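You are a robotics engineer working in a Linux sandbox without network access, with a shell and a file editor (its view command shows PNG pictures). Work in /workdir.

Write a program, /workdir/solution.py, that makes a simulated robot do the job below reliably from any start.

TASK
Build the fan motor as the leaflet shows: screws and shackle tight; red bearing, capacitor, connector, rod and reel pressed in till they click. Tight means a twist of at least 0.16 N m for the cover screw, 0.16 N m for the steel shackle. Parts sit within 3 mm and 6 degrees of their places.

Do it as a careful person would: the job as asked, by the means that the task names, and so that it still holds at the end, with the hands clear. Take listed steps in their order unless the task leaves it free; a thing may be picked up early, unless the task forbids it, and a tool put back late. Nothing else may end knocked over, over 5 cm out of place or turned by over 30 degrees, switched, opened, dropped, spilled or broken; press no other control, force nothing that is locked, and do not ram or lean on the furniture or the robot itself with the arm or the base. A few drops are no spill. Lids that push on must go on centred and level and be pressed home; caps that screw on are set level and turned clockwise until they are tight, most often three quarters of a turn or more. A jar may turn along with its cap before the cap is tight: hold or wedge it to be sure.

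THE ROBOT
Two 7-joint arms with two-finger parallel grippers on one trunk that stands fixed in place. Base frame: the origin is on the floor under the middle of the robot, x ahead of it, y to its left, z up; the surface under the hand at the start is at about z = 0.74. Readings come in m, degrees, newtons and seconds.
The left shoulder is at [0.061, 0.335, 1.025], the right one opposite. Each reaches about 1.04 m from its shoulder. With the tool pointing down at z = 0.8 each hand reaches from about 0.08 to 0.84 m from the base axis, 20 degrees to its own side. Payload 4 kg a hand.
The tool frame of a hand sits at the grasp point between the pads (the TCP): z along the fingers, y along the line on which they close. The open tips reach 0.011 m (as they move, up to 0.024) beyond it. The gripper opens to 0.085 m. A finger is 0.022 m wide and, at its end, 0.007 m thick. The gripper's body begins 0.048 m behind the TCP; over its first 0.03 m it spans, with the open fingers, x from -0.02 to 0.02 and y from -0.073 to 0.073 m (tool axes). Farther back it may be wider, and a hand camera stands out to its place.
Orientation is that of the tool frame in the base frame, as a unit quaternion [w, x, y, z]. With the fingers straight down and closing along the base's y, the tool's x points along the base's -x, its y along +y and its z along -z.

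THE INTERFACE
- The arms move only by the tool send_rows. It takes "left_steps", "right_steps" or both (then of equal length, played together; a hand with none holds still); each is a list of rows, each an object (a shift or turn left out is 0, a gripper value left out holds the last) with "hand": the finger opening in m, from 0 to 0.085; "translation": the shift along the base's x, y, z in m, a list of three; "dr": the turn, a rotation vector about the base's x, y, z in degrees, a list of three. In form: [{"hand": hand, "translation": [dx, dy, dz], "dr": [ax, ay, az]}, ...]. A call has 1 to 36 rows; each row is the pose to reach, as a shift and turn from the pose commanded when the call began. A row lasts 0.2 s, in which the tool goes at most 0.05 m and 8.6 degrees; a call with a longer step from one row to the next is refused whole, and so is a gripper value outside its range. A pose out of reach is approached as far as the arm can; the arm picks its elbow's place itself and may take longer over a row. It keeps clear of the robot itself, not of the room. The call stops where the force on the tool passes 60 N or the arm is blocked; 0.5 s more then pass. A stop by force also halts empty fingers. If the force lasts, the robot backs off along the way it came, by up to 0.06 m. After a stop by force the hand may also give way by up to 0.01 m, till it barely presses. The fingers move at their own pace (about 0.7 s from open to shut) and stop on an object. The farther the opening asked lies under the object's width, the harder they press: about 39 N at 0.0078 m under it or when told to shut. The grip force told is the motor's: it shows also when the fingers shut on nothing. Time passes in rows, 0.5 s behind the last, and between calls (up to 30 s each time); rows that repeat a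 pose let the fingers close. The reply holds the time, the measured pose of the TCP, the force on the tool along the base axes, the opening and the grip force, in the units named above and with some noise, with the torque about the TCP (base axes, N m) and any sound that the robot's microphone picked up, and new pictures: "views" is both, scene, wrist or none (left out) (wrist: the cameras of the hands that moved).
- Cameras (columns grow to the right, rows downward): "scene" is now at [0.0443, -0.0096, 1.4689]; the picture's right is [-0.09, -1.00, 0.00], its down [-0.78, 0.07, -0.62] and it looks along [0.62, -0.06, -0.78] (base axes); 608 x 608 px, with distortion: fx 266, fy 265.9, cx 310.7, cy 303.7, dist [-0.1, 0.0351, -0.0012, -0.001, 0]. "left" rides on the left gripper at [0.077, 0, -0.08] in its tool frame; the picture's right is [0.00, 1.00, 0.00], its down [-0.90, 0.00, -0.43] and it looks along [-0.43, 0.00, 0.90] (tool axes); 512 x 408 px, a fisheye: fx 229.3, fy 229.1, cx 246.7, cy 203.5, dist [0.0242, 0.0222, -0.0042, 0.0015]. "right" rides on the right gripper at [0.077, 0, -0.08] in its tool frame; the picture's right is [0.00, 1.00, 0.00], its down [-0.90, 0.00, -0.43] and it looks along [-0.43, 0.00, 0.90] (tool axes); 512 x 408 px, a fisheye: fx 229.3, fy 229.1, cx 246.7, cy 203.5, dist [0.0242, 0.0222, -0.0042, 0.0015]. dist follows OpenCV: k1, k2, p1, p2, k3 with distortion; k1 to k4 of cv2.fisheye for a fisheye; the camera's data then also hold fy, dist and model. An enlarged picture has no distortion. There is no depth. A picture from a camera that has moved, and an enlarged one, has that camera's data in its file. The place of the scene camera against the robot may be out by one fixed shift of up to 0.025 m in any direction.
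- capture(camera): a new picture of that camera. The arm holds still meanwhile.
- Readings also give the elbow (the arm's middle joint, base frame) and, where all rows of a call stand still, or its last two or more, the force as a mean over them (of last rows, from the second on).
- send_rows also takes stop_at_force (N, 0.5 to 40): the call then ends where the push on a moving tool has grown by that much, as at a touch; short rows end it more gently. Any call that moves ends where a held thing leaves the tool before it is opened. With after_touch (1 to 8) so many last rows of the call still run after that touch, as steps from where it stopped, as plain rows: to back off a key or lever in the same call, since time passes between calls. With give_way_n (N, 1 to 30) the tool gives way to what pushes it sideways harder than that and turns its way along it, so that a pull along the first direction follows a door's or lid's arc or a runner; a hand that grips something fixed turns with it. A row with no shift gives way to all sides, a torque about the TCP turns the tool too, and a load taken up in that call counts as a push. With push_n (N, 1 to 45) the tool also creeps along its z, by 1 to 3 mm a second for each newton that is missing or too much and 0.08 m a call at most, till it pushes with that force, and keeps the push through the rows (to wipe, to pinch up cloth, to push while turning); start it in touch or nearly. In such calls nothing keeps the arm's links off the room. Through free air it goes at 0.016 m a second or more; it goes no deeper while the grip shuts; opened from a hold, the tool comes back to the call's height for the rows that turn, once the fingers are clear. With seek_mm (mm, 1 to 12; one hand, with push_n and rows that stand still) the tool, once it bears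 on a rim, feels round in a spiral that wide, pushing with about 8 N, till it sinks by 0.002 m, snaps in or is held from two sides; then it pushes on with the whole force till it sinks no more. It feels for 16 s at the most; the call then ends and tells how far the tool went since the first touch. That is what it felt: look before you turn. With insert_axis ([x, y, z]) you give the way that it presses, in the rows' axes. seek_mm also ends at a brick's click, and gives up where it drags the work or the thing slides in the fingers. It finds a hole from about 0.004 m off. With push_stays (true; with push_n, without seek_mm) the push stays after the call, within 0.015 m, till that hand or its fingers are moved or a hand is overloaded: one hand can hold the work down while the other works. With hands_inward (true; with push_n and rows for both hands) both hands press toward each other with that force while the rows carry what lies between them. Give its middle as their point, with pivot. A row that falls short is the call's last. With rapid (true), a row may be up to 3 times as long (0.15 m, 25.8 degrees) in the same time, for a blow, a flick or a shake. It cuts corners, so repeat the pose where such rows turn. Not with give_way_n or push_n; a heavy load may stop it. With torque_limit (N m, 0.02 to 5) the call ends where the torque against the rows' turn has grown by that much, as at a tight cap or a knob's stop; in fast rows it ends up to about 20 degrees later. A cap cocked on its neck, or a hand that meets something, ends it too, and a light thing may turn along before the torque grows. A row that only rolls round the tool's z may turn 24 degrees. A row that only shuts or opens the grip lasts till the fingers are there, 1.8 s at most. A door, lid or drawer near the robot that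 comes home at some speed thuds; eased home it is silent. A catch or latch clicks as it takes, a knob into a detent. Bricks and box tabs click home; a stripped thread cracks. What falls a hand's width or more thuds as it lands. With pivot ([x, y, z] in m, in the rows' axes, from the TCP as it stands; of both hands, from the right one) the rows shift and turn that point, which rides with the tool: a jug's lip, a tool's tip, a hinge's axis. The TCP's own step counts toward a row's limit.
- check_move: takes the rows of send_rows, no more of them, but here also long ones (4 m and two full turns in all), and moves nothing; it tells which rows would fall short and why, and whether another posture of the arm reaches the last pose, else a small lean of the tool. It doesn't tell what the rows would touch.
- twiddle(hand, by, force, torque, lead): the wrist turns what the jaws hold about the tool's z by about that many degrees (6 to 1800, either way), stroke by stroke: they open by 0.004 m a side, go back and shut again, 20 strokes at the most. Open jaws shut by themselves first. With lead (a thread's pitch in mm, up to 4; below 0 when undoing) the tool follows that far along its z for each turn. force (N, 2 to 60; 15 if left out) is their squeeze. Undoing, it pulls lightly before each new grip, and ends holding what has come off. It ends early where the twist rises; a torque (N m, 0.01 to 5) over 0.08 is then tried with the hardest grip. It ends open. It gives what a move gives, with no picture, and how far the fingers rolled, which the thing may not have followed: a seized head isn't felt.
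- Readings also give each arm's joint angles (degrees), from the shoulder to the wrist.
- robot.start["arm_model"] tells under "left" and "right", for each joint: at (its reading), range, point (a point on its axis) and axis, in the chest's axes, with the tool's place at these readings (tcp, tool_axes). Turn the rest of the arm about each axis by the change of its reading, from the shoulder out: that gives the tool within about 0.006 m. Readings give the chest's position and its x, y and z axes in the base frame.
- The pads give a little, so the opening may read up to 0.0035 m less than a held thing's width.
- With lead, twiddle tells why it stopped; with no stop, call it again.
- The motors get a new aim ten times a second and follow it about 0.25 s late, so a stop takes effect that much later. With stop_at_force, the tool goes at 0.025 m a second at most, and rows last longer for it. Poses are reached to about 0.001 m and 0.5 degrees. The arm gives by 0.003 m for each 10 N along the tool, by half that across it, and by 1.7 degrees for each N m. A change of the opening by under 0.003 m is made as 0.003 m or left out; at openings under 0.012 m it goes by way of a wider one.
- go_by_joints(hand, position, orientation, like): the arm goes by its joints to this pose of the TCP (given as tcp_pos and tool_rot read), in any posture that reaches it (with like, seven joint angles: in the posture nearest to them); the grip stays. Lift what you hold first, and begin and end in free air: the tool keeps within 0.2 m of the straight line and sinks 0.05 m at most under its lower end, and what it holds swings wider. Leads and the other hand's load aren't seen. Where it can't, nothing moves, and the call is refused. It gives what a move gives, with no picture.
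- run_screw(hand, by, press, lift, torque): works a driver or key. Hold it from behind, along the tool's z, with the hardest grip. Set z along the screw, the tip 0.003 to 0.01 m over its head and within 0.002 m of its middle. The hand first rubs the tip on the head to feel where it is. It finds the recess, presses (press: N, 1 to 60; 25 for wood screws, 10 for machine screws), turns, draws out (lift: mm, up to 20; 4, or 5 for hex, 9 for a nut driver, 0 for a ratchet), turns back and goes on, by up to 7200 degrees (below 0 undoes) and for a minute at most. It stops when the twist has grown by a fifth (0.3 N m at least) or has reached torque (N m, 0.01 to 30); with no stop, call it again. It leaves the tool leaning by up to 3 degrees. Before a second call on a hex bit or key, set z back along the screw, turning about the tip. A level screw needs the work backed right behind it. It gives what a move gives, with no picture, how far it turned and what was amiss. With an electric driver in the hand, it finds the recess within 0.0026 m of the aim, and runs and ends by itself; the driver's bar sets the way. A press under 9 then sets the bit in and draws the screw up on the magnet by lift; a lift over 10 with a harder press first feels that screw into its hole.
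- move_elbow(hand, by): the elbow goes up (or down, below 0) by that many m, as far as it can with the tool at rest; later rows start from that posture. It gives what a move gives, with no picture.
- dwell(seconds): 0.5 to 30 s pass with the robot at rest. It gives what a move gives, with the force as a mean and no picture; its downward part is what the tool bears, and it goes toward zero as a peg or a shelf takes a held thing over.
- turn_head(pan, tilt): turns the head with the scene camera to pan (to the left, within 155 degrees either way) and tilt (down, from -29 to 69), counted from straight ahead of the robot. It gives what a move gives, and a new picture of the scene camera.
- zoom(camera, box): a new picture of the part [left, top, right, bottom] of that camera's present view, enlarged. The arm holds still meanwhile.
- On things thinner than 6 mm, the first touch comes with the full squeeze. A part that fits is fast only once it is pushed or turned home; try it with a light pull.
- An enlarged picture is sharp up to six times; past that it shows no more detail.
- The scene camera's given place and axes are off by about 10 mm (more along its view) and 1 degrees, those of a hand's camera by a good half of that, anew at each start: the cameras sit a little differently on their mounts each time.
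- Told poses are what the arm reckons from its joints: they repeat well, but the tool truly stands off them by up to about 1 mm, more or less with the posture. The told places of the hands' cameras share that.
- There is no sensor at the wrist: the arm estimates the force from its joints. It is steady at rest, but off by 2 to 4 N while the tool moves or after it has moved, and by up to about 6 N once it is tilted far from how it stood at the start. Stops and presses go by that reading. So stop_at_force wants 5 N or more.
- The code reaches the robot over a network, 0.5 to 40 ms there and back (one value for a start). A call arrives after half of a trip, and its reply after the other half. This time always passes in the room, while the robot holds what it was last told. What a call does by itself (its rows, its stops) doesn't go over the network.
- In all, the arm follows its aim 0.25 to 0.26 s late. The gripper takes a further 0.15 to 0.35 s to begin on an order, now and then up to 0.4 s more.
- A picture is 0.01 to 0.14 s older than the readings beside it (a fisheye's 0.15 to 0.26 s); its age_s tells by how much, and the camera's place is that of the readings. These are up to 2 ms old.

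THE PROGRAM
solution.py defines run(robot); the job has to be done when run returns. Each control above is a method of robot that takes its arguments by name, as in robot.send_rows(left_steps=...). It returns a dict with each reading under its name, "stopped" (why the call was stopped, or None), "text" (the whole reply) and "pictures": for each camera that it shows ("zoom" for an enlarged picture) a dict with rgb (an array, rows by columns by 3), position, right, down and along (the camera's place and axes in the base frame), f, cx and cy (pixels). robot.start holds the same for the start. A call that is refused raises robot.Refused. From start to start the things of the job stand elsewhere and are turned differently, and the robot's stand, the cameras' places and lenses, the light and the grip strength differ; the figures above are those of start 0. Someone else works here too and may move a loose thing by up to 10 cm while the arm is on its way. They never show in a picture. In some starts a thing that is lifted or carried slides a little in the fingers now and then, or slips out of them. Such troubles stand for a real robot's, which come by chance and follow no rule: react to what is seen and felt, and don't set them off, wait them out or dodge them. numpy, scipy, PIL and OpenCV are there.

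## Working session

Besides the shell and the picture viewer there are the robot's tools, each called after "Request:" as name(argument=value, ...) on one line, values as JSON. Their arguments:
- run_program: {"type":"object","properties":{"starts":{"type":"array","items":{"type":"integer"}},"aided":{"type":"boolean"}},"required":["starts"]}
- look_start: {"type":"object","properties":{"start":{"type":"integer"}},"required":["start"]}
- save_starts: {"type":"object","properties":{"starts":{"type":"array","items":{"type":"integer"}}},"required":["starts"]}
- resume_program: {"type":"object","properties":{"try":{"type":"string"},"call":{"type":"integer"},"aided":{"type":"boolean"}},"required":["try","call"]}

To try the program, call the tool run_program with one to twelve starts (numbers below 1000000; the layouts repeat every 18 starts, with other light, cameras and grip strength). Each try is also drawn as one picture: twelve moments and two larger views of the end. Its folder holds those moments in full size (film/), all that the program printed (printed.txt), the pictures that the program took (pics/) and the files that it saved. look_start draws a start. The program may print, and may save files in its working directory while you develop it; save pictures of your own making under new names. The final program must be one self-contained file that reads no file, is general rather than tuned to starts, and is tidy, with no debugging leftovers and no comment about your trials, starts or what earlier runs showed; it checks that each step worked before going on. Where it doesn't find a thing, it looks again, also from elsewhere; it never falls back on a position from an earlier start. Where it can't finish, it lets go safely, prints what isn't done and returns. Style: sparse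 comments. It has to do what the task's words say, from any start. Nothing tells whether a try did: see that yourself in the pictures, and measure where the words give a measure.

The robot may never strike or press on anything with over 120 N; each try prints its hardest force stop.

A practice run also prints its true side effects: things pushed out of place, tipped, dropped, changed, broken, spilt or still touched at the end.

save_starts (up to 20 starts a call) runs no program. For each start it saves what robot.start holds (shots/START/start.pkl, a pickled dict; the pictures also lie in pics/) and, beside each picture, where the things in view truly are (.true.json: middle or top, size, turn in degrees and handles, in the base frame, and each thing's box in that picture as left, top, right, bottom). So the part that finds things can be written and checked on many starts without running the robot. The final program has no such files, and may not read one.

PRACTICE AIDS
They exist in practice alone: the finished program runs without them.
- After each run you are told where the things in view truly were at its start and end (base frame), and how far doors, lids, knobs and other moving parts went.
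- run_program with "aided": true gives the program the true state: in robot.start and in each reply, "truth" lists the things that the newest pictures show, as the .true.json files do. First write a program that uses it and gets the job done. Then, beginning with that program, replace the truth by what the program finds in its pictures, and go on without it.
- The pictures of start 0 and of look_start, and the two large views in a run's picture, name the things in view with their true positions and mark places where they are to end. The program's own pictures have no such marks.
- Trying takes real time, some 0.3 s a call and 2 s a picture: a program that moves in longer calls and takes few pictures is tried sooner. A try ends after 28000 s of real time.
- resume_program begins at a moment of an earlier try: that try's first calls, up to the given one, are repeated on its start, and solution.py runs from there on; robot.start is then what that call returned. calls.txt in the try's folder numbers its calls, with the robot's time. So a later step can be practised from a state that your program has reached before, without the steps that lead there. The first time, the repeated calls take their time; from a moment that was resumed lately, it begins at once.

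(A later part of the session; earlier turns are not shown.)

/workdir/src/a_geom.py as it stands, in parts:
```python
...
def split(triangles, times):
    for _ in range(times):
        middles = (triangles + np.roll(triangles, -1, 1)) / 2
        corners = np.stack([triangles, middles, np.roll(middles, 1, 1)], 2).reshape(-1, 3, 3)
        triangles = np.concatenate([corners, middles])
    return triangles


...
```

```bash
cd /workdir; cat src/h_look.py
```

```text
# ---------------------------------------------------------------- looking round

def board_in_scene(picture):
    """About where the middle of the green board is, from the scene camera."""
    view = View(picture)
    grid = np.mgrid[100:1000:4, -800:800:4, 750:751].transpose(1, 2, 3, 0)[:, :, 0].astype(float)
    pixels = cv2.projectPoints(view.camera.inv()(grid).reshape(-1, 1, 3), np.zeros(3), np.zeros(3), lens_matrix(picture),
                               np.array(picture["dist"], float))[0].reshape(*grid.shape[:2], 2)
    red, green, blue = np.log(cv2.remap(view.rgb, pixels.astype(np.float32), None, cv2.INTER_LINEAR) + 10.0).transpose(2, 0, 1)
    greenish = np.clip((green - red) * 4, 0, 1) * np.clip((green - blue) * 8 + 0.5, 0, 1)
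    inner, outer = (cv2.boxFilter(greenish, -1, size, normalize=False, borderType=cv2.BORDER_CONSTANT)
                    for size in ((195, 80), (215, 100)))
    return Pose(grid[np.unravel_index((2 * inner - outer).argmax(), inner.shape)])


class Workshop:
    """Both arms, and what they know of the bench."""

    def __init__(self, robot):
        readings = dict(robot.start)
        self.arms = [Arm(robot, side, readings) for side in ("left", "right")]
        self.mounted, self.searches, self.failed = ["base"], Counter(), defaultdict(list)
        self.bench = self.finder = self.places = None

    def other(self, arm):
        return self.arms[arm is self.arms[0]]

    def arm_for(self, point):
        """The arm on a point's side; near the middle, the one that is at work."""
        divide = 0.4 * self.bench.board.p[1] - sum(90 * arm.sign for arm in self.arms if not arm.parked)
        return self.arms[int(point[1] < divide)]

    def travel(self, arm, goal, width=None):
        arm.unflip()
        load = [arm.load.pose(SHAPES[arm.load.name].skin)] if arm.load else []
        rise, *rest = path(arm, self.bench.relief(), arm.aim, goal, load)
        if width is not None and rise.p[2] > arm.aim.p[2] + 10:
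            arm.move(rise)
        arm.move(rise, *rest, width=width, step=35 if arm.load else 45)

    def park(self, arm):
        if not arm.parked:
            self.travel(arm, arm.park)

    def make_ready(self, arm):
        self.park(self.other(arm))
        arm.unflip()

    def begin(self):
        for arm in self.arms:
            arm.move(arm.pose.at_height(arm.park.p[2]), arm.park)
        scene = self.arms[0].call("capture", camera="scene")["pictures"]["scene"]
        base = board_in_scene(scene) @ BASE_ON_BOARD
        first = self.calibrate(self.arms[0], base)
        second = self.calibrate(self.arms[1], first)
        base = Pose((first.p + second.p) / 2, turn(Z, (first.yaw + second.yaw) / 2))
        for arm, wall in zip(self.arms, ROOM):
            arm.room = arm.sign * (base.p[1] + wall) - 130
        self.bench = Bench(base @ BASE_ON_BOARD.inv())
        self.finder, self.places = Finder(self.bench), self.bench.places
        self.places["base"] = base
        self.find_leaflet(scene)
        views = self.survey(0)
        self.places["board"] = refine(views, SHAPES["board"], self.bench.board, 5, (1e4, 1e4, 0, 0, 0, 1e4))
        self.bench.find_backdrop(views)
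        self.find_all(views)

    def calibrate(self, arm, base):
        """Finds how a hand's camera sits, from views all round the lower cover."""
        shape, views = SHAPES["base"], []
        ahead = bearing_of(base.p - arm.shoulder) + 180
        for roll, height, lean in ((0, 290, 0), (-110, 220, 22), (-110, 108, 0), (0, 108, 0), (110, 108, 0), (110, 220, 22)):
            R = tool_turn(ahead + roll) @ turn(Y, lean)
            goal = arm.seeing(base(shape.middle) - R @ arm.camera.R[:, 2] * height, R) if lean else Pose(base(height * Z), R)
            goal = arm.eased(goal, base.p)
            arm.move(goal, goal, width=85)
            views.append(arm.view(base(shape.middle), 105 if views else 170))
            if len(views) == 1:
                base = sweep(views[0], shape, [base], 70, 2)[0][1]
        base, arm.mount = calibrate(views, shape, base)
        if support(views, shape, base) < 0.3:
            raise Trouble("the lower cover is not to be seen")
        arm.tint = np.median(views[0].sample(views[0].tones(), base(np.c_[circle_of(360, 110), np.zeros(360)])[None])[0], 0)
        log("calibrated", arm.side, base.p, base.yaw, support(views, shape, base))  #dev
        level = Pose(arm.aim.p, tool_turn(tool_yaw(arm.aim.R)))
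        arm.move(level.at_height(base.p[2] + 220), arm.park)
        return base

    def find_leaflet(self, scene):
        """The scene camera's place is known only roughly, so the leaflet is measured against the board."""
        board, shape = self.bench.board, SHAPES["leaflet"]
        region = window(scene, View(scene).camera.inv()(board((130, 0, 60))), 400)
        view = View(self.arms[0].call("zoom", camera="scene", box=region)["pictures"]["zoom"])
        seen = sweep(view, SHAPES["board"], [board @ Pose(dz * Z) for dz in range(-40, 41, 10)], 70, 3)[0][1]
        seen = refine([view], SHAPES["board"], seen, 10, (0.1, 0.1, 0, 0, 0, 0))
        guesses = [seen @ Pose((228, 0, -12), turn(Z, yaw)) for yaw in range(-18, 19, 3)]
        brightness = view.tones()[..., 2]
        view.votes = np.where(brightness > np.percentile(brightness, 70), 0.3, -0.3).astype(np.float32)
        found = refine([view], shape, sweep(view, shape, guesses, 120, 3)[0][1], 8, (1e3, 1e3, 0, 0, 0, 1e3), seen.R)
        self.places["leaflet"] = board @ seen.inv() @ found
        log("leaflet", self.places["leaflet"].p - board.p, self.places["leaflet"].yaw, support([view], shape, found, 2))  #dev
        keep("leaflet", view, [("board", seen), ("leaflet", found)])  #dev

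    def standpoints(self, arm, point, distance, slopes, dislike=lambda eyes: 0):
        """Poses from which the camera sees a point at these angles to the fingers, which lean only if they must."""
        ground, sideways = self.bench.relief(), unit(np.cross(Z, point - arm.shoulder))
        for lean in (0, 15, 30, 45):
            options = []
            for yaw, farther in itertools.product(range(0, 360, 30), (1, 1.2, 1.45, 1.8)):
                R = turn(sideways, -lean) @ tool_turn(yaw)
                eyes = [point - distance * farther * turn(R[:, 1], -slope) @ R[:, 2] for slope in slopes]
                poses = [arm.seeing(eye, R) for eye in eyes]
                turns, places = np.array([R] * len(poses)), np.array([pose.p for pose in poses])
                cost = arm.strain(turns, places).mean() + 3 * farther + abs(wrap(yaw - tool_yaw(arm.aim.R))) / 300
                if np.isfinite(cost) and clearance(ground, turns, places, 85, 0, slack=12).min() > 15:
                    options.append((cost + dislike(eyes) + (angle(eyes[-1] - point, Z) / 50) ** 4, poses))
            for _, poses in sorted(options, key=lambda option: option[0])[:4]:
                if arm.reaches(path(arm, ground, arm.aim, poses[0]) + poses[1:]):
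                    return poses
        raise Trouble("there is no standpoint for the camera")

    def overview(self, arm, point):
        self.make_ready(arm)
        self.travel(arm, self.standpoints(arm, point, 300, (4,))[0], 85)
        views = [arm.view(point, radius) for radius in (135, 240)]
        [keep("over", v, [], places=self.places, floor=self.bench.backdrop) for v in views]  #dev
        return views

    def survey(self, round_):
        """Pictures of the whole table from above; each round takes other standpoints."""
        views, columns = [], ((0, 210, 420), (105, 315, 500))[round_ % 2]
        rows = ((-105, 100), (-160, 0, 130))[round_ % 2]
        for arm in self.arms:
            for i, y in enumerate(columns[::-1]):
                for x in rows[::1 if i % 2 else -1]:
                    if y or (x > 0) == (arm.sign > 0):
                        with contextlib.suppress(Trouble):
                            views += self.overview(arm, self.bench.board((x, arm.sign * y, 0)))
        return views

    def loose(self):
        held = [arm.load.name for arm in self.arms if arm.load]
        return [name for name in LOOKS if name not in self.mounted + held]

    def find_all(self, views):
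        for name in self.loose():
            self.places.pop(name, None)
        for name in self.loose():
            score = self.finder.find(views, name)
            log("found", name, score, *told(self, name))  #dev

    def study(self, name, seats, host):
        """Looks closely at a thing, from above and aslant; False if it is not where it was."""
        shape, pose = SHAPES[name], self.places[name]
        point, others = pose(shape.middle), np.concatenate(self.bench.triangles(name))
        seat = next((seat for seat in seats if norm(seat(shape.middle) - point) < 10), None)
        first = self.arm_for(point)

        def dislike(eyes):
            covered = np.mean([hidden(pose(shape.skin[::6]), eye, others).mean() for eye in eyes])
            return 12 * covered - 3 * (name in DOTS) * abs(unit(eyes[1] - point) @ pose.R[:, 2])

        for arm in (first, self.other(first)):
            with contextlib.suppress(Trouble):
                self.make_ready(arm)
                views = []
                for standpoint in self.standpoints(arm, point, max(175, 130 + shape.radius), (5, 35), dislike):
                    self.travel(arm, standpoint, 85)
                    views.append(arm.view(point, shape.radius + 30))
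                found = self.finder.study(views, name, seat, host)
                log("study", name, found, *told(self, name))  #dev
                [keep("study", v, [(name, self.places[name])], name=name, places=self.places, before=pose) for v in views]  #dev
                return found
        return False

    def locate(self, name, seats=(), host=None):
        """Finds a thing: where it was, then round about, then anywhere."""
        if name in self.places and self.study(name, seats, host):
            return
        last, middle = self.places.pop(name, None), SHAPES[name].middle
        for round_ in range(last is None, 4):
            if round_:
                self.searches[name] += 1
                if self.searches[name] > 6:
                    break
                views = self.survey(self.searches[name])
                self.find_all(views)
            else:
                point = np.r_[last(middle)[:2], self.bench.board.p[2]]
                try:
                    views = self.overview(self.arm_for(point), point)
                except Trouble:
                    continue
            mistaken = []
            for least, by_all in ((LIKELY, True), (LIKELY, False), (0.18, True), (0.18, True), (0.18, False)):
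                score = self.finder.find(views, name, least, by_all, mistaken)
                log("sought", name, round_, least, by_all, score, *told(self, name))  #dev
                if name in self.places:
                    if self.study(name, seats, host):
                        return
                    mistaken.append(self.places.pop(name)(middle))
        raise Trouble(f"the {name} is nowhere to be seen")

    def sight(self, arm, name, point, radius):
        """A picture in which everything but one thing counts as being in the way."""
        load = [(arm.pose @ arm.load.pose)(SHAPES[arm.load.name].triangles)] if arm.load and arm.load.name != name else []
        return arm.view(point, radius).around(point, 2 * radius, self.bench.triangles(name) + load)

    def move_motor(self, change):
        self.places.update({name: change @ self.places[name] for name in self.mounted})

    def measure_motor(self, arm):
        anchor = "cover" if "cover" in self.mounted else "base"
        shape, before = SHAPES[anchor], self.places[anchor]
        view = self.sight(arm, anchor, before(shape.middle), 100)
        found = fit_level([view], shape, before)
        log("  motor", found.p - before.p, found.yaw - before.yaw, support([view], shape, found))  #dev
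        keep("motor", view, [(anchor, found)], before=before)  #dev
        self.move_motor(found @ before.inv())

    def measure(self, arm, name, point, radius):
        """Measures a mounted part closely round a point."""
        view, before = self.sight(arm, name, point, radius), self.places[name]
        spin = 0.01 if name in ("bracket", "shackle") else 1e3
        found = refine([view], SHAPES[name], before, 2.2, (1e3, 1e3, spin, 0.05, 0.05, 100))
        log("  host", name, found.p - before.p, found.yaw, support([view], SHAPES[name], found))  #dev
        keep("host", view, [(name, found)], before=before)  #dev
        if name == "cover":
            self.move_motor(Pose(found.p - before.p))
        else:
            self.places[name] = found
```

```bash
cd /workdir; cat src/g_plan.py
```

```text
# ---------------------------------------------------------------- grasps and paths

# The tool's pose in the thing's frame; a grasp that is not final only serves to lay the thing down anew.
Grasps = namedtuple("Grasps", "R p width cost final")
Plan = namedtuple("Plan", "arm name grasp width start target final")
ALL_ROUND = range(-180, 180, 10)
FLANKED = {"reel": "shackle"}  # the fingers pass closer by this host than a relief can tell


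def pinches(width, centre, half, depths, leans=(0,), sideways=(0,), R=np.eye(3), final=range(-180, 180)):
    """Grasps that close along y of R on a patch of contact. Depths are those of the tips past its centre."""
    contacts = np.mgrid[-1:1:7j, 0:1, -1:1:9j].reshape(3, -1).T * (half[0], 0, half[1])
    for lean, aside, depth in itertools.product(leans, sideways, depths):
        tool = turn(Y, lean) @ DOWN
        x, _, z = (contacts @ tool).T
        share = np.clip(np.minimum(11 - abs(x - aside), depth - z) / 2.5, 0, 1).mean()
        if share > (0.15 if half[0] else 0.3):
            place = centre + R @ tool @ (aside, 0, depth - finger_tip(width))
            yield R @ tool, place, width, 3 * (1 - share) ** 2 + (aside / 15) ** 2, lean in final and share > 0.3


def grasps(*groups):
    return Grasps(*map(np.array, zip(*itertools.chain(*groups))))


def spread(*offsets):
    return (0, *offsets, *(-offset for offset in offsets))


def box_grasps(x, y, z):
    options = dict(depths=(-4, -1, 2, 5, 8, 11), sideways=spread(3, 6, 10, 15))
    return grasps(pinches(2 * x, z * Z, (y, z), leans=ALL_ROUND, R=turn(Z, 90), final=(0,), **options),
                  pinches(2 * y, z * Z, (x, z), leans=ALL_ROUND, final=(), **options),
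                  pinches(2 * z, z * Z, (x, y), leans=ALL_ROUND[::3], R=ON_BACK, final=(), **options))


def race_grasps(width, height):
    return grasps(pinches(width, height / 2 * Z, (0, height / 2 - 0.5), (1, 2, 3.2), range(-100, 101, 10),
                          spread(4, 7), final=(-10, 0, 10)))


def stem_grasps(width, centre, half, depths):
    return grasps(pinches(width, centre * Z, (0, half), depths),
                  pinches(width, centre * Z, (0, half), (3, 6), [a for a in range(-110, 111, 10) if abs(a) > 20], final=()))


GRASPS = {
    "red bearing": race_grasps(32, 10),
    "blue bearing": race_grasps(35, 11),
    "spacer": race_grasps(22.8, 8),
    "ring": grasps(*(pinches(12.7, (0, 67.6, 7), (0, 7), (1, 3), R=turn(Z, a)) for a in (0, 180))),
    "stator": stem_grasps(14.8, 79, 13, (13,)),
    "cover": grasps(*(pinches(48.2, 30 * Z, (0, 5), (4.3,), R=turn(Z, a)) for a in range(0, 120, 15))),
    "bracket": grasps(*(pinches(23.2, 14.4 * Z, (0, 4), (4,), R=turn(Z, a)) for a in (-90, 90))),
    "capacitor": box_grasps(18, 8.5, 13),
    "connector": box_grasps(14, 6.5, 9),
    "rod": stem_grasps(20.5, 105, 10, (10,)),
    "canopy": stem_grasps(35.8, 71, 7, (7,)),
    "shackle": grasps(pinches(29, 34 * Z, (12, 14), (12,), R=turn(Z, 90)),
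                      *(pinches(width, 26 * Z, (13, 14), (-1, 2, 5, 8, 11), ALL_ROUND, spread(3, 6, 10, 15), R, ())
                        for width, R in ((29, turn(Z, 90)), (29.8, np.eye(3))))),
    "reel": grasps(pinches(33.4, 18 * Z, (0, 9), (4, 7), (60, 70, 80, 90, 100, 110, 120), final=(90,))),
    "driver": grasps(*(pinches(28.4, 124 * Z, (0, 9), (4, 6, 8, 10), (-90, -80, -70), R=turn(Z, a)) for a in spread(11))),
    **dict.fromkeys(SCREWS, grasps(
        pinches(9, 13.5 * Z, (0, 1.5), np.arange(2, 5.1, 0.6), range(-180, 180, 5), spread(2, 4, 5, 6, 7, 8), final=range(-25, 16)),
        pinches(4.8, 5 * Z, (0, 4), (1.8, 2.6), (-110, -100, -90, 90, 100, 110), spread(2, 4, 6, 8), final=()),
        *(pinches(16.3, 8 * Z, (0, 2), (1.5, 2.3, 3), range(-40, 41, 5), spread(3, 5, 7),
                  turn(Y, 10.5) @ turn(Z, -90) @ ON_BACK @ turn(Z, a), ()) for a in (0, 180)))),
}


def spins(count):
    return np.array([turn(Z, 360 * i / count) for i in range(count)])


# The turns about its middle that leave a thing looking the same.
SYMMETRIES = {name: spins(24) for name in GRASPS}
SYMMETRIES.update(cover=spins(3), bracket=spins(1), capacitor=spins(2), connector=spins(2), shackle=spins(2), driver=spins(1),
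                  reel=np.concatenate([spins(24), spins(24) @ OVERTURNED]))


def levelled(name, pose):
    """The same pose, spun so that the y axis of a round thing lies level."""
    if len(SYMMETRIES[name]) < 24 and name != "driver" or min(pose.tilt, 180 - pose.tilt) < 2:
        return pose
    y = unit(np.cross(Z, pose.R[:, 2]))
    return Pose(pose.p, np.c_[np.cross(y, pose.R[:, 2]), y, pose.R[:, 2]])


def clearance(ground, R, p, width, play, thorough=True, slack=1):
    """How far the hand could sink at each of the tool's poses."""
    R, p = np.reshape(R, (-1, 3, 3)).transpose(0, 2, 1).astype(np.float32), np.reshape(p, (-1, 1, 3)).astype(np.float32)
    gaps = np.zeros(len(R))
    fingers, body = hand_points(round(float(width), 1), play, thorough)
    for first in range(0, len(R), 200):
        some = slice(first, first + 200)
        gaps[some] = np.minimum(ground.widened(slack).gap(fingers @ R[some] + p[some]),
                                ground.widened(8 + slack).gap(body @ R[some] + p[some]) - 2)
    return gaps


def floor_margin(name):
    """The tips have to go right down to the floor for a screw."""
    return 0.15 if name in SCREWS else 1.25


def way_in(tool, height):
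    """The pose from which the open fingers slide down on either side of a thing."""
    return tool + height * unit(Z - tool.R[2, 1] * tool.R[:, 1])


def path(arm, ground, start, goal, load=()):
    """Corners of a path that arches just enough to clear everything."""
    cloud = np.vstack([*(points[::3] for points in hand_points(0, 42)), *load])
    poses = [start] + arm.route([goal], 25, 12, start)
    clear = np.array([pose.p[2] + 18 - ground.widened(18).gap(pose(cloud)) for pose in poses])
    if clear.max() > 1250:
        raise Trouble("there is no clear way")
    arch = [min(920, *(end.p[2] + norm(flat(pose.p - end.p)) for end in (start, goal))) for pose in poses]
    heights = np.max([ndimage.maximum_filter1d(clear, 3), arch, [pose.p[2] for pose in poses]], 0)
    corners = [0]
    while corners[-1] < len(poses) - 1:
        rises = heights[corners[-1] + 1:] + 0.5 - heights[corners[-1]]
        run = np.arange(1, len(rises) + 1)
        corners.append(corners[-1] + run[(rises + 2) / run >= (rises / run).max()][-1])
    return [poses[i].at_height(heights[i]) for i in corners] + [goal]


class Holds:
    """The cost of each grasp on a thing in one of some poses, by arm, grasp and pose."""

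    def __init__(self, arms, name, poses, ground, thorough, drop=0, rise=0, watched=False):
        self.thorough, self.given = thorough, poses
        table, middle = GRASPS[name], SHAPES[name].middle
        self.poses = [pose @ Pose(middle - R @ middle, R) for pose in poses for R in SYMMETRIES[name]]
        turns, places = np.array([q.R for q in self.poses]), np.array([q.p for q in self.poses]) + drop * Z
        lean = np.degrees(np.arccos(np.clip(-table.R[:, :, 2] @ turns[:, 2].T, -1, 1)))
        skew = np.degrees(np.arcsin(np.clip(abs(table.R[:, :, 1] @ turns[:, 2].T), 0, 1)))
        self.grasp, self.pose = np.nonzero((lean < 62) & (skew < (28 if thorough else 5)))
        self.R = turns[self.pose] @ table.R[self.grasp]
        self.p = places[self.pose] + np.einsum("kij,kj->ki", turns[self.pose], table.p[self.grasp])
        cost = ((lean / 45) ** 2 + (skew / 12) ** 2)[self.grasp, self.pose]
        steepness = self.R[:, 2] @ (0.6, 0, -0.8)
        self.blind = np.where(steepness > 0.42, 3 * np.maximum(0.8 - steepness, 0), np.inf)
        if watched:
            point, eyes = poses[0](middle), self.p + self.R @ arms[0].camera.p
            cost += self.blind + 8 * (ground.gap(point + np.linspace(0.05, 0.7, 30)[:, None] * (eyes - point)[:, None]) < -1)
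        self.cost = cost + np.array([np.maximum(arm.strain(self.R, self.p), arm.strain(self.R, self.p + rise * Z)) for arm in arms])
        checks = [(3, False, 1, np.inf)] + [(3, True, 1, np.inf), (6, True, 3, 1.0)] * thorough
        for width, (play, dense, slack, penalty) in itertools.product(np.unique(table.width), checks):
            open_ = np.flatnonzero(np.isfinite(self.cost).any(0) & (table.width[self.grasp] == width))
            gaps = clearance(ground, self.R[open_], self.p[open_], width, play, dense, slack)
            self.cost[:, open_[gaps < floor_margin(name) + 0.3 * (not thorough)]] += penalty
        self.count = len(table.cost)

    def best(self, extra=0):
        """The least cost by arm and grasp."""
        least = np.full((2, self.count), np.inf)
        for side in range(2):
            np.minimum.at(least[side], self.grasp, self.cost[side] + extra)
        return least

    def choose(self, side, grasp, like=None):
        options = np.flatnonzero(self.grasp == grasp)
        turning = 0 if like is None else 0.3 * (3 - np.einsum("kij,ij->k", self.R[options], like))
        return options[np.argmin(self.cost[side, options] + turning)]

    def avoid(self, side, R, penalty=np.inf):
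        self.cost[side, np.einsum("kij,ij->k", self.R, R) > 2.93] += penalty


def free_places(ground, board, radius, count):
    """Places on the board with the most level room round them."""
    free = (abs(ground.heights - board.p[2]) < 0.7).astype(np.uint8)
    room, places = cv2.distanceTransform(free, cv2.DIST_L2, 3), []
    x, y = np.indices(room.shape) + (ground.corner - board.p[:2])[:, None, None]
    score = np.where(room > radius + 12, np.minimum(room, radius + 50) - 0.06 * np.hypot(2 * x + 40, y), -np.inf)
    while len(places) < count and np.isfinite(score.max()):
        best = np.unravel_index(score.argmax(), score.shape)
        places.append(board.p + (x[best], y[best], 0))
        score[np.hypot(x - x[best], y - y[best]) < 110] = -np.inf
    return places


def rough_pinches(name, pose):
    """The tool's poses, widths and costs of all sorts of pinches on a thing as it lies."""
    middle = pose(SHAPES[name].middle)
    for yaw, lean, aside in itertools.product(range(0, 360, 10), spread(20, 40), spread(3, 6, 8, 10, 12)):
        R = tool_turn(yaw) @ turn(Y, lean)
        points = (pose(SHAPES[name].skin) - middle) @ R
        covered = abs(points[:, 0] - aside) < 11
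        points, share = points[covered], covered.mean()
        if share < 0.3 or np.ptp(points[:, 1]) > 60:
            continue
        low, high = points[:, 1].min(), points[:, 1].max()
        near, far = points[points[:, 1] < low + 0.4].mean(0), points[points[:, 1] > high - 0.4].mean(0)
        cost = (angle(far - near, Y) / 15) ** 2 + (aside / 7) ** 2 + (lean / 30) ** 2 + 3 * (1 - share)
        width = round(high - low)
        for depth in (0.7, 1.5, 3, 6):
            place = aside, (low + high) / 2, max(near[2], far[2]) + depth - finger_tip(width)
            yield Pose(middle + R @ place, R), width, cost + 2 / depth


class Planner:
    """Finds a grasp that takes a thing to one of its seats, or else to a rest from which it gets there."""

    def __init__(self, arms, bench, name, seats, drop, handicaps=(0, 0), failed=(), without=None):
        self.arms, self.name, self.table = arms, name, GRASPS[name]
        self.board, self.ground, self.pose = bench.board, bench.relief(name, without), bench.places[name]
        self.start = Holds(arms, name, [levelled(name, bench.places[name])], self.ground, True, watched=True)
        for R in failed:
            self.start.avoid(slice(None), R, 2)
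        seated = seats[0](SHAPES[name].skin)
        rise = self.ground.widened(6).at(np.vstack([seated, seated.mean(0)])).max() + 18 - seated[:, 2].min()
        self.seats = Holds(arms, name, seats, bench.relief(name, without, FLANKED.get(name)), True, drop, rise - drop)
        self.seats.cost[:, ~self.table.final[self.seats.grasp]] = np.inf
        self.own = self.table.cost + np.array(handicaps)[:, None]
        self.rests = None

    def list_rests(self):
        shape, self.rests = SHAPES[self.name], []
        faces = [(face, span) for face, span in LOOKS[self.name].faces if face is not OVERTURNED]
        for place, (face, span) in itertools.product(free_places(self.ground, self.board, shape.radius, 4), faces):
            rest = self.ground.rest(shape, face, place) if face is not STANDING else Pose(place)
            for yaw in range(0, span if face is STANDING else 360, 30):
                pose = levelled(self.name, rest.turned(turn(Z, yaw), place))
                self.rests.append(Holds(self.arms, self.name, [pose], self.ground, False))

    def next_move(self):
        """The arm, the grasp and the holds at the end of the first move of the cheapest way."""
        while True:
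            first, last = self.start.best() + self.own, self.seats.best()
            if self.rests is None and (first + last).min() > 7:
                self.list_rests()
            ends = [self.seats] + (self.rests or [])
            costs, picks = np.array([end.best() for end in ends]), np.array([end.best(end.blind) for end in ends])
            onward = np.r_[0, np.full(len(ends) - 1, np.inf)]
            for _ in range(3):
                after = (costs + onward[:, None, None]).min(0) + self.table.cost
                onward[1:] = 4 + (picks[1:] + after).min((1, 2), initial=np.inf)
            total = first + costs + onward[:, None, None]
            if not np.isfinite(total.min()):
                return None
            end, side, grasp = np.unravel_index(total.argmin(), total.shape)
            if ends[end].thorough:
                return side, grasp, ends[end]
            self.rests[end - 1] = Holds(self.arms, self.name, ends[end].given, self.ground, True)

    def rough_plan(self, make_ready):
        """Any pinch that gets the thing out of an awkward place."""
        options = [(cost + arm.strain(tool.R, tool.p), arm, tool, width)
                   for tool, width, cost in rough_pinches(self.name, self.pose)
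                   if clearance(self.ground, tool.R, tool.p, width, 3)[0] > floor_margin(self.name) for arm in self.arms]
        for cost, arm, tool, width in sorted(options, key=lambda option: option[0])[:25]:
            make_ready(arm)
            with contextlib.suppress(Trouble):
                if np.isfinite(cost) and arm.reaches(path(arm, self.ground, arm.aim, way_in(tool, 45)) + [tool]):
                    return Plan(arm, self.name, self.pose.inv() @ tool, width, self.pose, None, False)
        raise Trouble(f"the fingers cannot get at the {self.name}")

    def plan(self, make_ready, entry):
        for side, index, end in itertools.islice(iter(self.next_move, None), 25):
            arm, grasp = self.arms[side], Pose(self.table.p[index], self.table.R[index])
            source = self.start.choose(side, index)
            sink = end.choose(side, index, self.start.R[source])
            plan = Plan(arm, self.name, grasp, self.table.width[index], self.start.poses[self.start.pose[source]],
                        end.poses[end.pose[sink]], end is self.seats)
            make_ready(arm)
            pick, put = plan.start @ grasp, plan.target @ grasp
            corners, blame = [], (self.start, pick.R)
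            try:
                corners += path(arm, self.ground, arm.aim, way_in(pick, 45)) + [pick]
                if arm.reaches(corners):
                    blame, load = (end, put.R), [grasp.inv()(SHAPES[self.name].skin)]
                    corners += path(arm, self.ground, way_in(pick, 30), put + (entry * plan.final + 25) * Z, load) + [put]
                    if arm.reaches(corners):
                        return plan
            except Trouble:
                pass
            blame[0].avoid(side, blame[1])
        return None
```

```bash
cd /workdir; grep -n "TROUBLE" runs/034_start58/log.txt | head -20; echo; grep -n "TROUBLE" runs/034_start61/log.txt | head -5; head -c 600 runs/034_start58/log.txt
```

```text
143:500s c354 k76 TROUBLE fitting the screw 1 the fingers did not close on the screw 1
154:545s c384 k80 TROUBLE fitting the screw 1 the fingers did not close on the screw 1
539:2281s c1404 k275 TROUBLE fitting the capacitor the right arm fell short
575:2425s c1458 k275 TROUBLE fitting the capacitor the capacitor is nowhere to be seen
607:2536s c1496 k275 TROUBLE fitting the capacitor the capacitor is nowhere to be seen
609:2536s c1496 k275 TROUBLE fitting the capacitor the capacitor is nowhere to be seen
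611:2536s c1496 k275 TROUBLE fitting the capacitor the capacitor is nowhere to be seen
613:2536s c1496 k275 TROUBLE fitting the capacitor the capacitor is nowhere to be seen
615:2536s c1496 k275 TROUBLE fitting the capacitor the capacitor is nowhere to be seen
617:2536s c1496 k275 TROUBLE fitting the capacitor the capacitor is nowhere to be seen
619:2536s c1496 k275 TROUBLE fitting the capacitor the capacitor is nowhere to be seen
621:2536s c1496 k275 TROUBLE fitting the capacitor the capacitor is nowhere to be seen
623:2536s c1496 k275 TROUBLE fitting the capacitor the capacitor is nowhere to be seen
625:2536s c1496 k275 TROUBLE fitting the capacitor the capacitor is nowhere to be seen
627:2536s c1496 k275 TROUBLE fitting the capacitor the capacitor is nowhere to be seen

210:697s c530 k133 TROUBLE fitting the screw 3 the screw 3 is no longer where it was
471:2122s c1214 k224 TROUBLE fitting the capacitor the right arm fell short
507:2264s c1268 k224 TROUBLE fitting the capacitor the capacitor is nowhere to be seen
539:2374s c1306 k224 TROUBLE fitting the capacitor the capacitor is nowhere to be seen
541:2374s c1306 k224 TROUBLE fitting the capacitor the capacitor is nowhere to be seen
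0s c0 k0 cwd /workdir/runs/034_start58 ['arm_model', 'chest axes', 'chest position']
46s c33 k0 calibrated left [384.5 -89.6 752.8] 0.58 1.29
80s c59 k0 calibrated right [384.4 -89.8 752.5] -0.29 1.35
89s c64 k0 leaflet [227.2  35.9 -12.3] 9.58 0.24
118s c105 k21 found cover 1.08 [ 471.3 -364.7  770.1] t0 err [-0.7  0.3  1.1] T t0 y-90.0 z752
118s c105 k21 found stator 0.60 [504.9  90.  799.8] t0 err [ 0.9 -0.  -2.2] T t0 y-90.0 z754
118s c105 k21 found canopy 0.85 [533.7 229.  791.6] t0 err [1.7 1.  0.6] T t0 y-177.0 z752
118s c105 k21 found ring 0.97 [314.  253.5 759.6] t0 err [1.  0.5 0.6] 
```

```bash
cd /workdir; sed -n 528,545p runs/034_start58/log.txt | cut -c1-200; echo; awk '$1+0>=1385 && $1+0<=1412' runs/034_start58/trace.txt | cut -c1-220; head -3 runs/034_start58/trace.txt
```

```text
2232s c1369 k271   put [ 0.3 -0.8  0.5]
2234s c1371 k271 == fitting the capacitor
2238s c1376 k271   likeness 0.81 0
2238s c1376 k271 study capacitor True [512.8 -26.5 761.1] t90 err [0.8 0.5 1.1] T t90 y-175.0 z752
2238s c1376 k273 misfit capacitor 39.51 [123.1 101.8 -60.8] 90.00 35.77 False
2245s c1380 k273 plan capacitor right False 36.00 [ -0.  -18.5  32.4] [-0.3  0.6 -0.8] [ 0.7  0.4 -0.6] [398.  150.  752.6]
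2253s c1385 k273   recheck capacitor 0.39 [-0.5 -0.4  0. ]
2265s c1392 k274   grip capacitor 36.00 36.00 [522.  -43.8 780.2] [-0.3  0.6 -0.8] [512.2 -27.  761.1] t90 err [ 0.2 -1.   1.1] T t90 y-66.0 z752
2265s c1393 k274   held [ 3.   0.5 27.4] [ 3.   0.6 27.3] 90.09 0.56
2280s c1403 k275     off [ 13.1 -16.3  20.8]
2281s c1404 k275     off [ 13.1 -16.3  20.8]
2281s c1404 k275 TROUBLE fitting the capacitor the right arm fell short
2282s c1405 k275     off [  5.2  -4.6 -26.7]
2282s c1406 k275     off [  5.2  -4.6 -27. ]
2283s c1407 k275     off [  5.4  -4.8 -29.1]
2284s c1408 k275     off [  5.4  -4.7 -29. ]
2284s c1408 k275 == fitting the capacitor
2343s c1430 k275 found canopy 0.36 none

1386 send_ r [521.2 -44.9 819. ] [-3.  6. -8.] [ 402. -302. 1268.] [  6.  55. -11.  79. -32.  64. 126.] [ 1.5 -2.6  3.1] 54.4
1387 send_ r [521.9 -44.9 782.2] [-3.  6. -8.] [ 417. -302. 1245.] [  5.  59. -11.  79. -32.  61. 128.] [ 2.9 -1.3  2.2] 54.4
1388 send_ r [521.7 -44.6 781.9] [-3.  6. -8.] [ 417. -299. 1246.] [  6.  58. -10.  79. -33.  61. 128.] [ 2.2 -1.7  1.2] 54.4
1389 send_ r [522.  -44.3 781.9] [-3.  6. -8.] [ 417. -302. 1245.] [  5.  58. -11.  79. -34.  61. 128.] [ 1.6 -2.3 -0.4] 54.4
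1390 send_ r [521.  -43.8 782.2] [-3.  6. -8.] [ 418. -304. 1245.] [  5.  59. -11.  79. -34.  60. 129.] [ 0.2 -0.7  0.2] 54.4
1391 send_ r [521.8 -43.8 779.9] [-3.  6. -8.] [ 418. -302. 1244.] [  5.  59. -11.  79. -33.  61. 128.] [ 0.5 -1.8  1.4] 54.4
1392 send_ r [522.  -43.8 780.2] [-3.  6. -8.] [ 418. -302. 1243.] [  5.  59. -11.  79. -33.  61. 128.] [ 0.3 -1.9  4.2] 36.0
1394 send_ r [521.8 -43.8 809.9] [-3.  6. -8.] [ 407. -303. 1262.] [  5.  56. -11.  79. -33.  63. 126.] [ 1.  -1.8  0.5] 36.0
1395 send_ r [498.6 -12.  863.8] [-1.  6. -8.] [ 334. -265. 1337.] [ 14.  42.  -3.  93. -45.  53.  88.] [ 1.5 -2.3  1.2] 36.0
1396 send_ r [470.   24.5 898.8] [ 1.  6. -8.] [ 253. -230. 1385.] [ 29.  31.   6. 107. -59.  39.  42.] [ 1.  -1.2 -0.2] 36.0
1397 send_ r [442.1  61.9 908.7] [ 3.  5. -8.] [ 197. -212. 1405.] [ 43.  25.   7. 117. -80.  18.   2.] [ 2.8 -3.   1.2] 36.0
1398 send_ r [413.3  97.9 863.4] [ 5.  5. -7.] [ 113.  -87. 1365.] [  79.   36.   34.  126. -153.   22.    4.] [ 1.7 -3.  -1.3] 36.0
1399 move_ r [414.3  98.1 862.8] [ 5.  5. -7.] [ 130. -101. 1370.] [  74.   34.   28.  125. -160.   20.   13.] [ 1.3 -2.3 -0.8] 36.0
1400 send_ r [394.8 123.6 831.3] [ 6.  4. -7.] [  44.  -20. 1309.] [  94.   47.   42.  125. -174.   25.  -25.] [ 1.6 -3.  -0.1] 36.0
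1401 move_ r [394.9 123.6 831.3] [ 6.  4. -7.] [  44.  -20. 1309.] [  94.   47.   42.  125. -174.   25.  -25.] [ 1.6 -3.  -0.1] 36.0
1402 send_ r [394.9 123.6 831.4] [ 6.  4. -7.] [  45.  -20. 1309.] [  94.   47.   42.  125. -174.   25.  -25.] [ 1.6 -3.  -0.1] 36.0
1403 move_ r [394.9 123.6 831.3] [ 6.  4. -7.] [  45.  -20. 1309.] [  94.   47.   42.  125. -174.   25.  -25.] [ 1.5 -3.  -0.1] 36.0
1404 send_ r [394.9 123.6 831.3] [ 6.  4. -7.] [  45.  -20. 1309.] [  94.   47.   42.  125. -174.   25.  -25.] [ 1.6 -3.  -0.1] 36.0
1405 send_ r [394.7 123.7 833.7] [ 6.  4. -7.] [  44.  -22. 1311.] [  94.   46.   42.  125. -174.   24.  -25.] [ 1.7 -3.2 -1. ] 36.0
1406 send_ r [394.7 123.7 833.4] [ 6.  4. -7.] [  44.  -22. 1311.] [  94.   47.   42.  125. -174.   24.  -25.] [ 1.6 -3.2 -0.9] 36.0
1407 send_ r [394.7 123.6 833.4] [ 6.  4. -7.] [  44.  -22. 1311.] [  94.   47.   42.  125. -174.   24.  -25.] [ 1.7 -3.2 -0.9] 36.0
1408 send_ r [394.7 123.7 833.5] [ 6.  4. -7.] [  44.  -22. 1311.] [  94.   47.   42.  125. -174.   24.  -25.] [ 1.7 -3.2 -0.9] 36.0
1409 send_ r [383.3  20.6 924.9] [ 5.  4. -8.] [  69. -189. 1421.] [  89.   19.   42.  132. -158.    4.  -70.] [ 3.1 -2.   0.2] 36.0
1410 move_ r [383.3  20.7 925.1] [ 5.  4. -8.] [  69. -189. 1421.] [  89.   19.   42.  132. -158.    4.  -70.] [ 2.8 -1.1  0. ] 36.0
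1411 send_ r [ 368.7 -104.5  967.2] [ 4.  3. -9.] [  62. -338. 1446.] [  59.   -1.   22.  132. -177.  -20.  -91.] [ 0.8 -1.9  0. ] 36.0
1412 send_ r [ 354.6 -229.8 1007.9] [  2.   2. -10.] [  35. -440. 1430.] [  74.  -16.   49.  126. -168.  -48. -139.] [ 0.  -0.3 -1. ] 36.0
1 send_ l [ 355.9  205.8 1079.5] [ -0.  -0. -10.] [  73.  332. 1445.] [13.  2. -9. 98.  0. 80. 70.] [ 0.4 -0.8  0.6] 85.2
2 send_ l [ 337.6  378.5 1080.2] [  0.  -0. -10.] [  30.  333. 1445.] [ -4.  -4.   6. 104.   0.  80.  16.] [ 0.1 -2.  -0.2] 85.2
3 send_ l [ 329.9  449.9 1080.3] [ -0.  -0. -10.] [  44.  332. 1445.] [-12.  -2.  12. 102.   0.  80.  -6.] [ 0.  -0.5 -0.6] 85.2
```

```bash
cd /workdir; awk '$1+0>=1413 && $3=="r"' runs/034_start58/trace.txt | cut -c1-160 | head -12; tail -3 runs/034_start58/log.txt | cut -c1-200;  tail -5 runs/034_start58/printed.txt | cut -c1-300; sed -n 1413,1420p runs/034_start58/calls.txt | cut -c1-200; grep -n -i "refus" runs/034_start58/*.txt | head -5 | cut -c1-300; cat dev/z_dev.py 2>/dev/null | head -80; ls dev
```

```text
1413 move_ r [ 354.8 -230.1 1007.9] [  2.   2. -10.] [  22. -412. 1436.] [  61.  -13.   40.  126. -175.  -47. -132.] [ 1.1 -1.1  0. ] 36.0
1414 send_ r [ 354.8 -229.9 1080.7] [  3.   2. -10.] [   9. -443. 1427.] [  63.  -18.   37.  114. -172.  -62. -137.] [ 0.8 -0.9 -1.2] 36.0
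1415 send_ r [ 354.7 -230.  1080.5] [  2.   2. -10.] [   9. -443. 1427.] [  63.  -18.   37.  114. -172.  -62. -137.] [ 0.8 -0.9 -1.2] 36.0
1416 send_ r [ 354.7 -230.  1080.5] [  2.   2. -10.] [   9. -443. 1427.] [  63.  -18.   37.  114. -172.  -62. -137.] [ 0.8 -1.  -1.3] 36.0
1417 send_ r [ 354.7 -230.  1080.5] [  2.   2. -10.] [   9. -443. 1427.] [  63.  -18.   37.  114. -172.  -62. -137.] [ 0.8 -1.  -1.3] 36.0
1418 send_ r [ 354.7 -230.  1080.5] [  2.   2. -10.] [   9. -443. 1427.] [  63.  -18.   37.  114. -172.  -62. -137.] [ 0.9 -1.  -1.3] 36.0
1419 send_ r [ 354.7 -230.  1080.5] [  2.   2. -10.] [   9. -443. 1427.] [  63.  -18.   37.  114. -172.  -62. -137.] [ 0.9 -0.9 -1.3] 36.0
1420 send_ r [ 354.7 -230.  1080.5] [  2.   2. -10.] [   9. -443. 1427.] [  63.  -18.   37.  114. -172.  -62. -137.] [ 0.9 -1.  -1.2] 36.0
1421 send_ r [ 354.7 -230.  1080.5] [  2.   2. -10.] [   9. -443. 1427.] [  63.  -18.   37.  114. -172.  -62. -137.] [ 0.8 -1.  -1.3] 36.0
1422 send_ r [ 354.7 -230.  1080.5] [  2.   2. -10.] [   9. -443. 1427.] [  63.  -18.   37.  114. -172.  -62. -137.] [ 0.8 -1.  -1.3] 36.0
1423 send_ r [ 354.7 -230.  1080.5] [  2.   2. -10.] [   9. -443. 1427.] [  63.  -18.   37.  114. -172.  -62. -137.] [ 0.9 -0.9 -1.3] 36.0
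1424 send_ r [ 354.7 -230.  1080.5] [  2.   2. -10.] [   9. -443. 1427.] [  63.  -18.   37.  114. -172.  -62. -137.] [ 0.9 -0.9 -1.3] 36.0
2536s c1496 k275 == fitting the capacitor
2536s c1496 k275 TROUBLE fitting the capacitor the capacitor is nowhere to be seen
2539s c1497 k275 END real 4481.56 cpu 259.20
fitting the capacitor: the capacitor is nowhere to be seen
fitting the capacitor: the capacitor is nowhere to be seen
fitting the capacitor: the capacitor is nowhere to be seen
Giving up: fitting the capacitor did not succeed. Not fitted: capacitor, rod, canopy, shackle, reel. Not tight: nothing.
END sim 2538.9 real 4482
1413 2293.4 s move_elbow
1414 2296.3 s send_rows
1415 2299.2 s send_rows
1416 2302.1 s send_rows
1417 2305.1 s send_rows
1418 2308.0 s send_rows
1419 2310.9 s send_rows
1420 2313.8 s send_rows
__pycache__
base.py
build.py
collect.py
devlog.py
ed.py
ghost.py
hdr.py
lint.py
m3.pkl
mont.py
resume.py
show.py
tools.py
truth.py
x_cap.py
x_split.py
```

```bash
cd /workdir; grep -c unflipped runs/03[0-4]*/log.txt | grep -v ":0"; cat dev/devlog.py | head -70; cat > /tmp/j5.py <<'E'
import re,glob,numpy as np
rows=[]
for f in sorted(glob.glob('/workdir/runs/034*/trace.txt')):
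    for l in open(f):
        m=re.findall(r'\[([^\]]*)\]',l); 
        if len(m)<5: continue
        t=l.split()
        p,z,e,j=(np.array(x.split(),float) for x in m[:4])
        rows.append((f[14:25],int(t[0]),t[2],p,z,e,j))
import collections
c=collections.defaultdict(list)
for r in rows:
    if abs(r[6][4])>85 : c[r[0]].append((r[1],r[2],int(r[6][4]),int(r[6][5])))
for k,v in c.items(): print(k,len(v),v[:14])
E
python3 /tmp/j5.py
```

```text
runs/033_start47/log.txt:1
runs/034_start58/log.txt:1
runs/034_start70/log.txt:1
runs/034_start71/log.txt:1
import pickle, time, traceback, os
_T0=time.time(); _STATE={'t':0,'n':0,'calls':0,'truth':[]}
np.set_printoptions(precision=1,suppress=True,linewidth=250)
_NAMES={'green connector':'connector','steel shackle':'shackle','top motor cover':'cover','rotor ring':'ring','white bracket':'bracket','cross screwdriver':'driver','yellow capacitor':'capacitor','short down rod':'rod','brown canopy':'canopy','copper stator':'stator','blue bearing':'blue bearing','cover screw':'screw','red bearing':'red bearing','brass spacer':'spacer','rubber reel':'reel'}
def log(*a):
    with open('log.txt','a') as f: print(f"{_STATE['t']:.0f}s c{_STATE['calls']} k{_STATE['n']}",*[f'{x:.2f}' if isinstance(x,(float,np.floating)) else x for x in a],file=f)
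def log_call(arm,name,arguments,reply):
    _STATE['t']=reply.get('t',_STATE['t']); _STATE['calls']+=1
    T=reply.get('truth')
    if T:
        T=T if isinstance(T,list) else T.get('things',[]); names={t['name'] for t in T}
        old=[t for t in _STATE['truth'] if t['name'] not in names or t['name']=='cover screw' and all(norm(np.array(t['centre'])-u['centre'])>.012 for u in T if u['name']==t['name'])]
        _STATE['truth']=list(T)+old[:30]
    for l in reply['text'].splitlines():
        if l.startswith('heard'): log('   ',l)
    if name=='check_move' and 'every row is in reach' not in reply['text']: log('    check',arm.side,reply['text'][:200].replace('\n',' '))
    if reply.get('stopped') and not {'stop_at_force','torque_limit','seek_mm'}&set(arguments): log('    STOP',reply['stopped'])
def told(job,name,pose=None,host=None):
    pose=pose or job.places.get(name)
    if pose is None: return ('none',)
    S=SHAPES[name]; c=pose((S.low+S.high)/2); T=[t for t in _STATE['truth'] if _NAMES.get(t['name'])==name.rstrip(' 123')]
    out=[c,'t%.0f'%pose.tilt]
    if T:
        t=min(T,key=lambda t:norm(np.array(t['centre'])*1000-c)); out+=['err',c-np.array(t['centre'])*1000,'T t%s y%s z%.0f'%(t['tilt'],t['yaw'],t['foot_top_z'][0]*1000)]
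    return out
def _plain(x):
    if isinstance(x,Pose): return ('P',x.p,x.R)
    if isinstance(x,dict): return {k:_plain(v) for k,v in x.items()}
    if isinstance(x,(list,tuple)): return [_plain(v) for v in x]
    return x
def keep(tag,view,items,**k):
    _STATE['n']+=1
    d=dict(tag=tag,jpg=cv2.imencode('.png',view.rgb)[1],camera=view.camera,f=view.f,centre=view.centre,tint=view.tint,hand=view.hand.astype(np.float32),blockers=view.blockers.astype(np.float32),items=items,**k)
    pickle.dump(_plain(d),open(f"k{_STATE['n']:03d}.pkl",'wb'))
def checkpoint(job,what):
    d=dict(places=job.places,floor=job.bench.backdrop,table=(job.bench.table.corner,),board0=job.bench.table.heights[600,850],
        job={k:v for k,v in vars(job).items() if k not in('arms','bench','finder','places','views')},state=_STATE,
        arms=[{k:(tuple(v) if k=='load' and v else {a:(np.zeros(b.shape[:2]+(0,)) if a=='rgb' else b) for a,b in v.items()} if k=='lens' else v) for k,v in vars(a).items() if k not in('robot','readings')} for a in job.arms],
        readings={k:v for k,v in job.arms[0].readings.items() if k.startswith(('left','right'))})
    pickle.dump(_plain(d),open(f"s{_STATE['calls']:04d}.pkl",'wb')); log('==',what)
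_log_call=log_call
def log_call(arm,name,arguments,reply):
    _log_call(arm,name,arguments,reply)
    if name not in('zoom','check_move','capture'):
        with open('trace.txt','a') as f: print(_STATE['calls'],name[:5],arm.side[0],arm.pose.p.round(1),(arm.pose.R[:,2]*10).round(),(arm.read('elbow')*1000).round(),arm.read('joint angles').round(),arm.read('wrist_force'),round(arm.width,1),file=f)
_START=int((os.getcwd().rsplit('start',1)+['x'])[1]) if os.getcwd().rsplit('start',1)[-1].isdigit() else -1
_CAP=globals().get('_CAP',80*60)
class _Late(BaseException): pass
_log_call2=log_call
def log_call(arm,name,arguments,reply):
    _log_call2(arm,name,arguments,reply)
    if time.time()-_T0>_CAP: raise _Late()
_run=run
def run(robot):
    log('cwd',os.getcwd(),sorted(robot.start.keys())[:3])
    try: _run(robot)
    except _Late: log('LATE'); print('LATE')
    except Exception: log(traceback.format_exc()); print(traceback.format_exc())
    log('END real',time.time()-_T0,'cpu',time.process_time()); print('END sim',_STATE['t'],'real',round(time.time()-_T0))
034_start54 9 [(376, 'l', -93, 24), (378, 'l', -94, 24), (379, 'l', -99, 25), (380, 'l', -98, 25), (381, 'l', -99, 25), (382, 'l', -99, 25), (384, 'l', -97, 25), (385, 'l', -97, 25), (387, 'l', -93, 25)]
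034_start55 6 [(1505, 'r', -88, 75), (1506, 'r', -88, 75), (1507, 'r', -88, 75), (1508, 'r', -88, 75), (1509, 'r', -88, 75), (1538, 'r', -89, 75)]
034_start58 114 [(1289, 'l', 152, 8), (1290, 'l', 152, 8), (1291, 'l', 163, 6), (1292, 'l', 163, 6), (1293, 'l', 176, -11), (1294, 'l', 104, -42), (1295, 'l', 110, -44), (1296, 'l', 106, -51), (1298, 'l', 105, -49), (1299, 'l', 106, -43), (1300, 'l', 106, -43), (1301, 'l', 106, -43), (1302, 'l', 111, -46), (1303, 'l', 130, -76)]
034_start61 111 [(1042, 'r', -91, 29), (1044, 'r', -93, 28), (1045, 'r', -99, 28), (1046, 'r', -100, 28), (1047, 'r', -99, 28), (1048, 'r', -100, 28), (1049, 'r', -100, 28), (1050, 'r', -99, 28), (1052, 'r', -94, 28), (1205, 'r', -128, 10), (1206, 'r', -157, 11), (1207, 'r', -175, 10), (1208, 'r', -176, 8), (1209, 'r', -176, 8)]
034_start62 12 [(956, 'l', 87, 42), (957, 'l', 89, 42), (958, 'l', 89, 42), (959, 'l', 89, 42), (1379, 'l', -95, 60), (1380, 'l', -96, 65), (1382, 'l', -103, 61), (1383, 'l', -104, 61), (1384, 'l', -103, 61), (1385, 'l', -104, 61), (1386, 'l', -104, 61), (1408, 'l', -104, 61)]
034_start66 16 [(406, 'r', 87, 43), (408, 'r', 89, 41), (409, 'r', 90, 41), (410, 'r', 90, 41), (411, 'r', 90, 41), (412, 'r', 88, 42), (1161, 'r', -96, 34), (1162, 'r', -120, 35), (1163, 'r', -130, 40), (1164, 'r', -126, 47), (1166, 'r', -126, 50), (1167, 'r', -128, 52), (1168, 'r', -128, 52), (1169, 'r', -128, 52)]
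034_start68 13 [(546, 'l', -91, 37), (548, 'l', -88, 39), (549, 'l', -91, 38), (550, 'l', -91, 38), (551, 'l', -92, 38), (552, 'l', -92, 38), (553, 'l', -92, 38), (554, 'l', -92, 38), (556, 'l', -96, 36), (557, 'l', -95, 36), (558, 'l', -95, 36), (559, 'l', -95, 36), (561, 'l', -92, 36)]
034_start69 21 [(1256, 'r', -91, 59), (1257, 'r', -111, 64), (1258, 'r', -112, 71), (1260, 'r', -119, 66), (1261, 'r', -120, 66), (1262, 'r', -119, 66), (1263, 'r', -120, 66), (1264, 'r', -119, 66), (1270, 'r', -119, 66), (1271, 'r', -98, 77), (1272, 'r', -87, 60), (1310, 'r', -92, 62), (1311, 'r', -111, 67), (1313, 'r', -118, 62)]
034_start70 15 [(1203, 'l', -87, 45), (1204, 'l', -89, 45), (1205, 'l', -89, 45), (1206, 'l', -88, 45), (1299, 'l', 90, 34), (1300, 'l', 92, 41), (1303, 'l', 86, 34), (1304, 'l', 86, 34), (1305, 'l', 86, 34), (1518, 'l', -99, 68), (1520, 'l', -105, 63), (1521, 'l', -105, 63), (1522, 'l', -105, 63), (1552, 'l', -104, 63)]
034_start71 25 [(1054, 'r', 108, 21), (1055, 'r', 146, 26), (1056, 'r', 137, 31), (1057, 'r', 143, 32), (1059, 'r', 145, 36), (1060, 'r', 146, 38), (1061, 'r', 146, 38), (1062, 'r', 146, 38), (1063, 'r', 142, 32), (1064, 'r', 116, 10), (1065, 'r', 131, -29), (1066, 'r', 157, -20), (1067, 'r', 151, -54), (1068, 'r', 156, -51)]
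```

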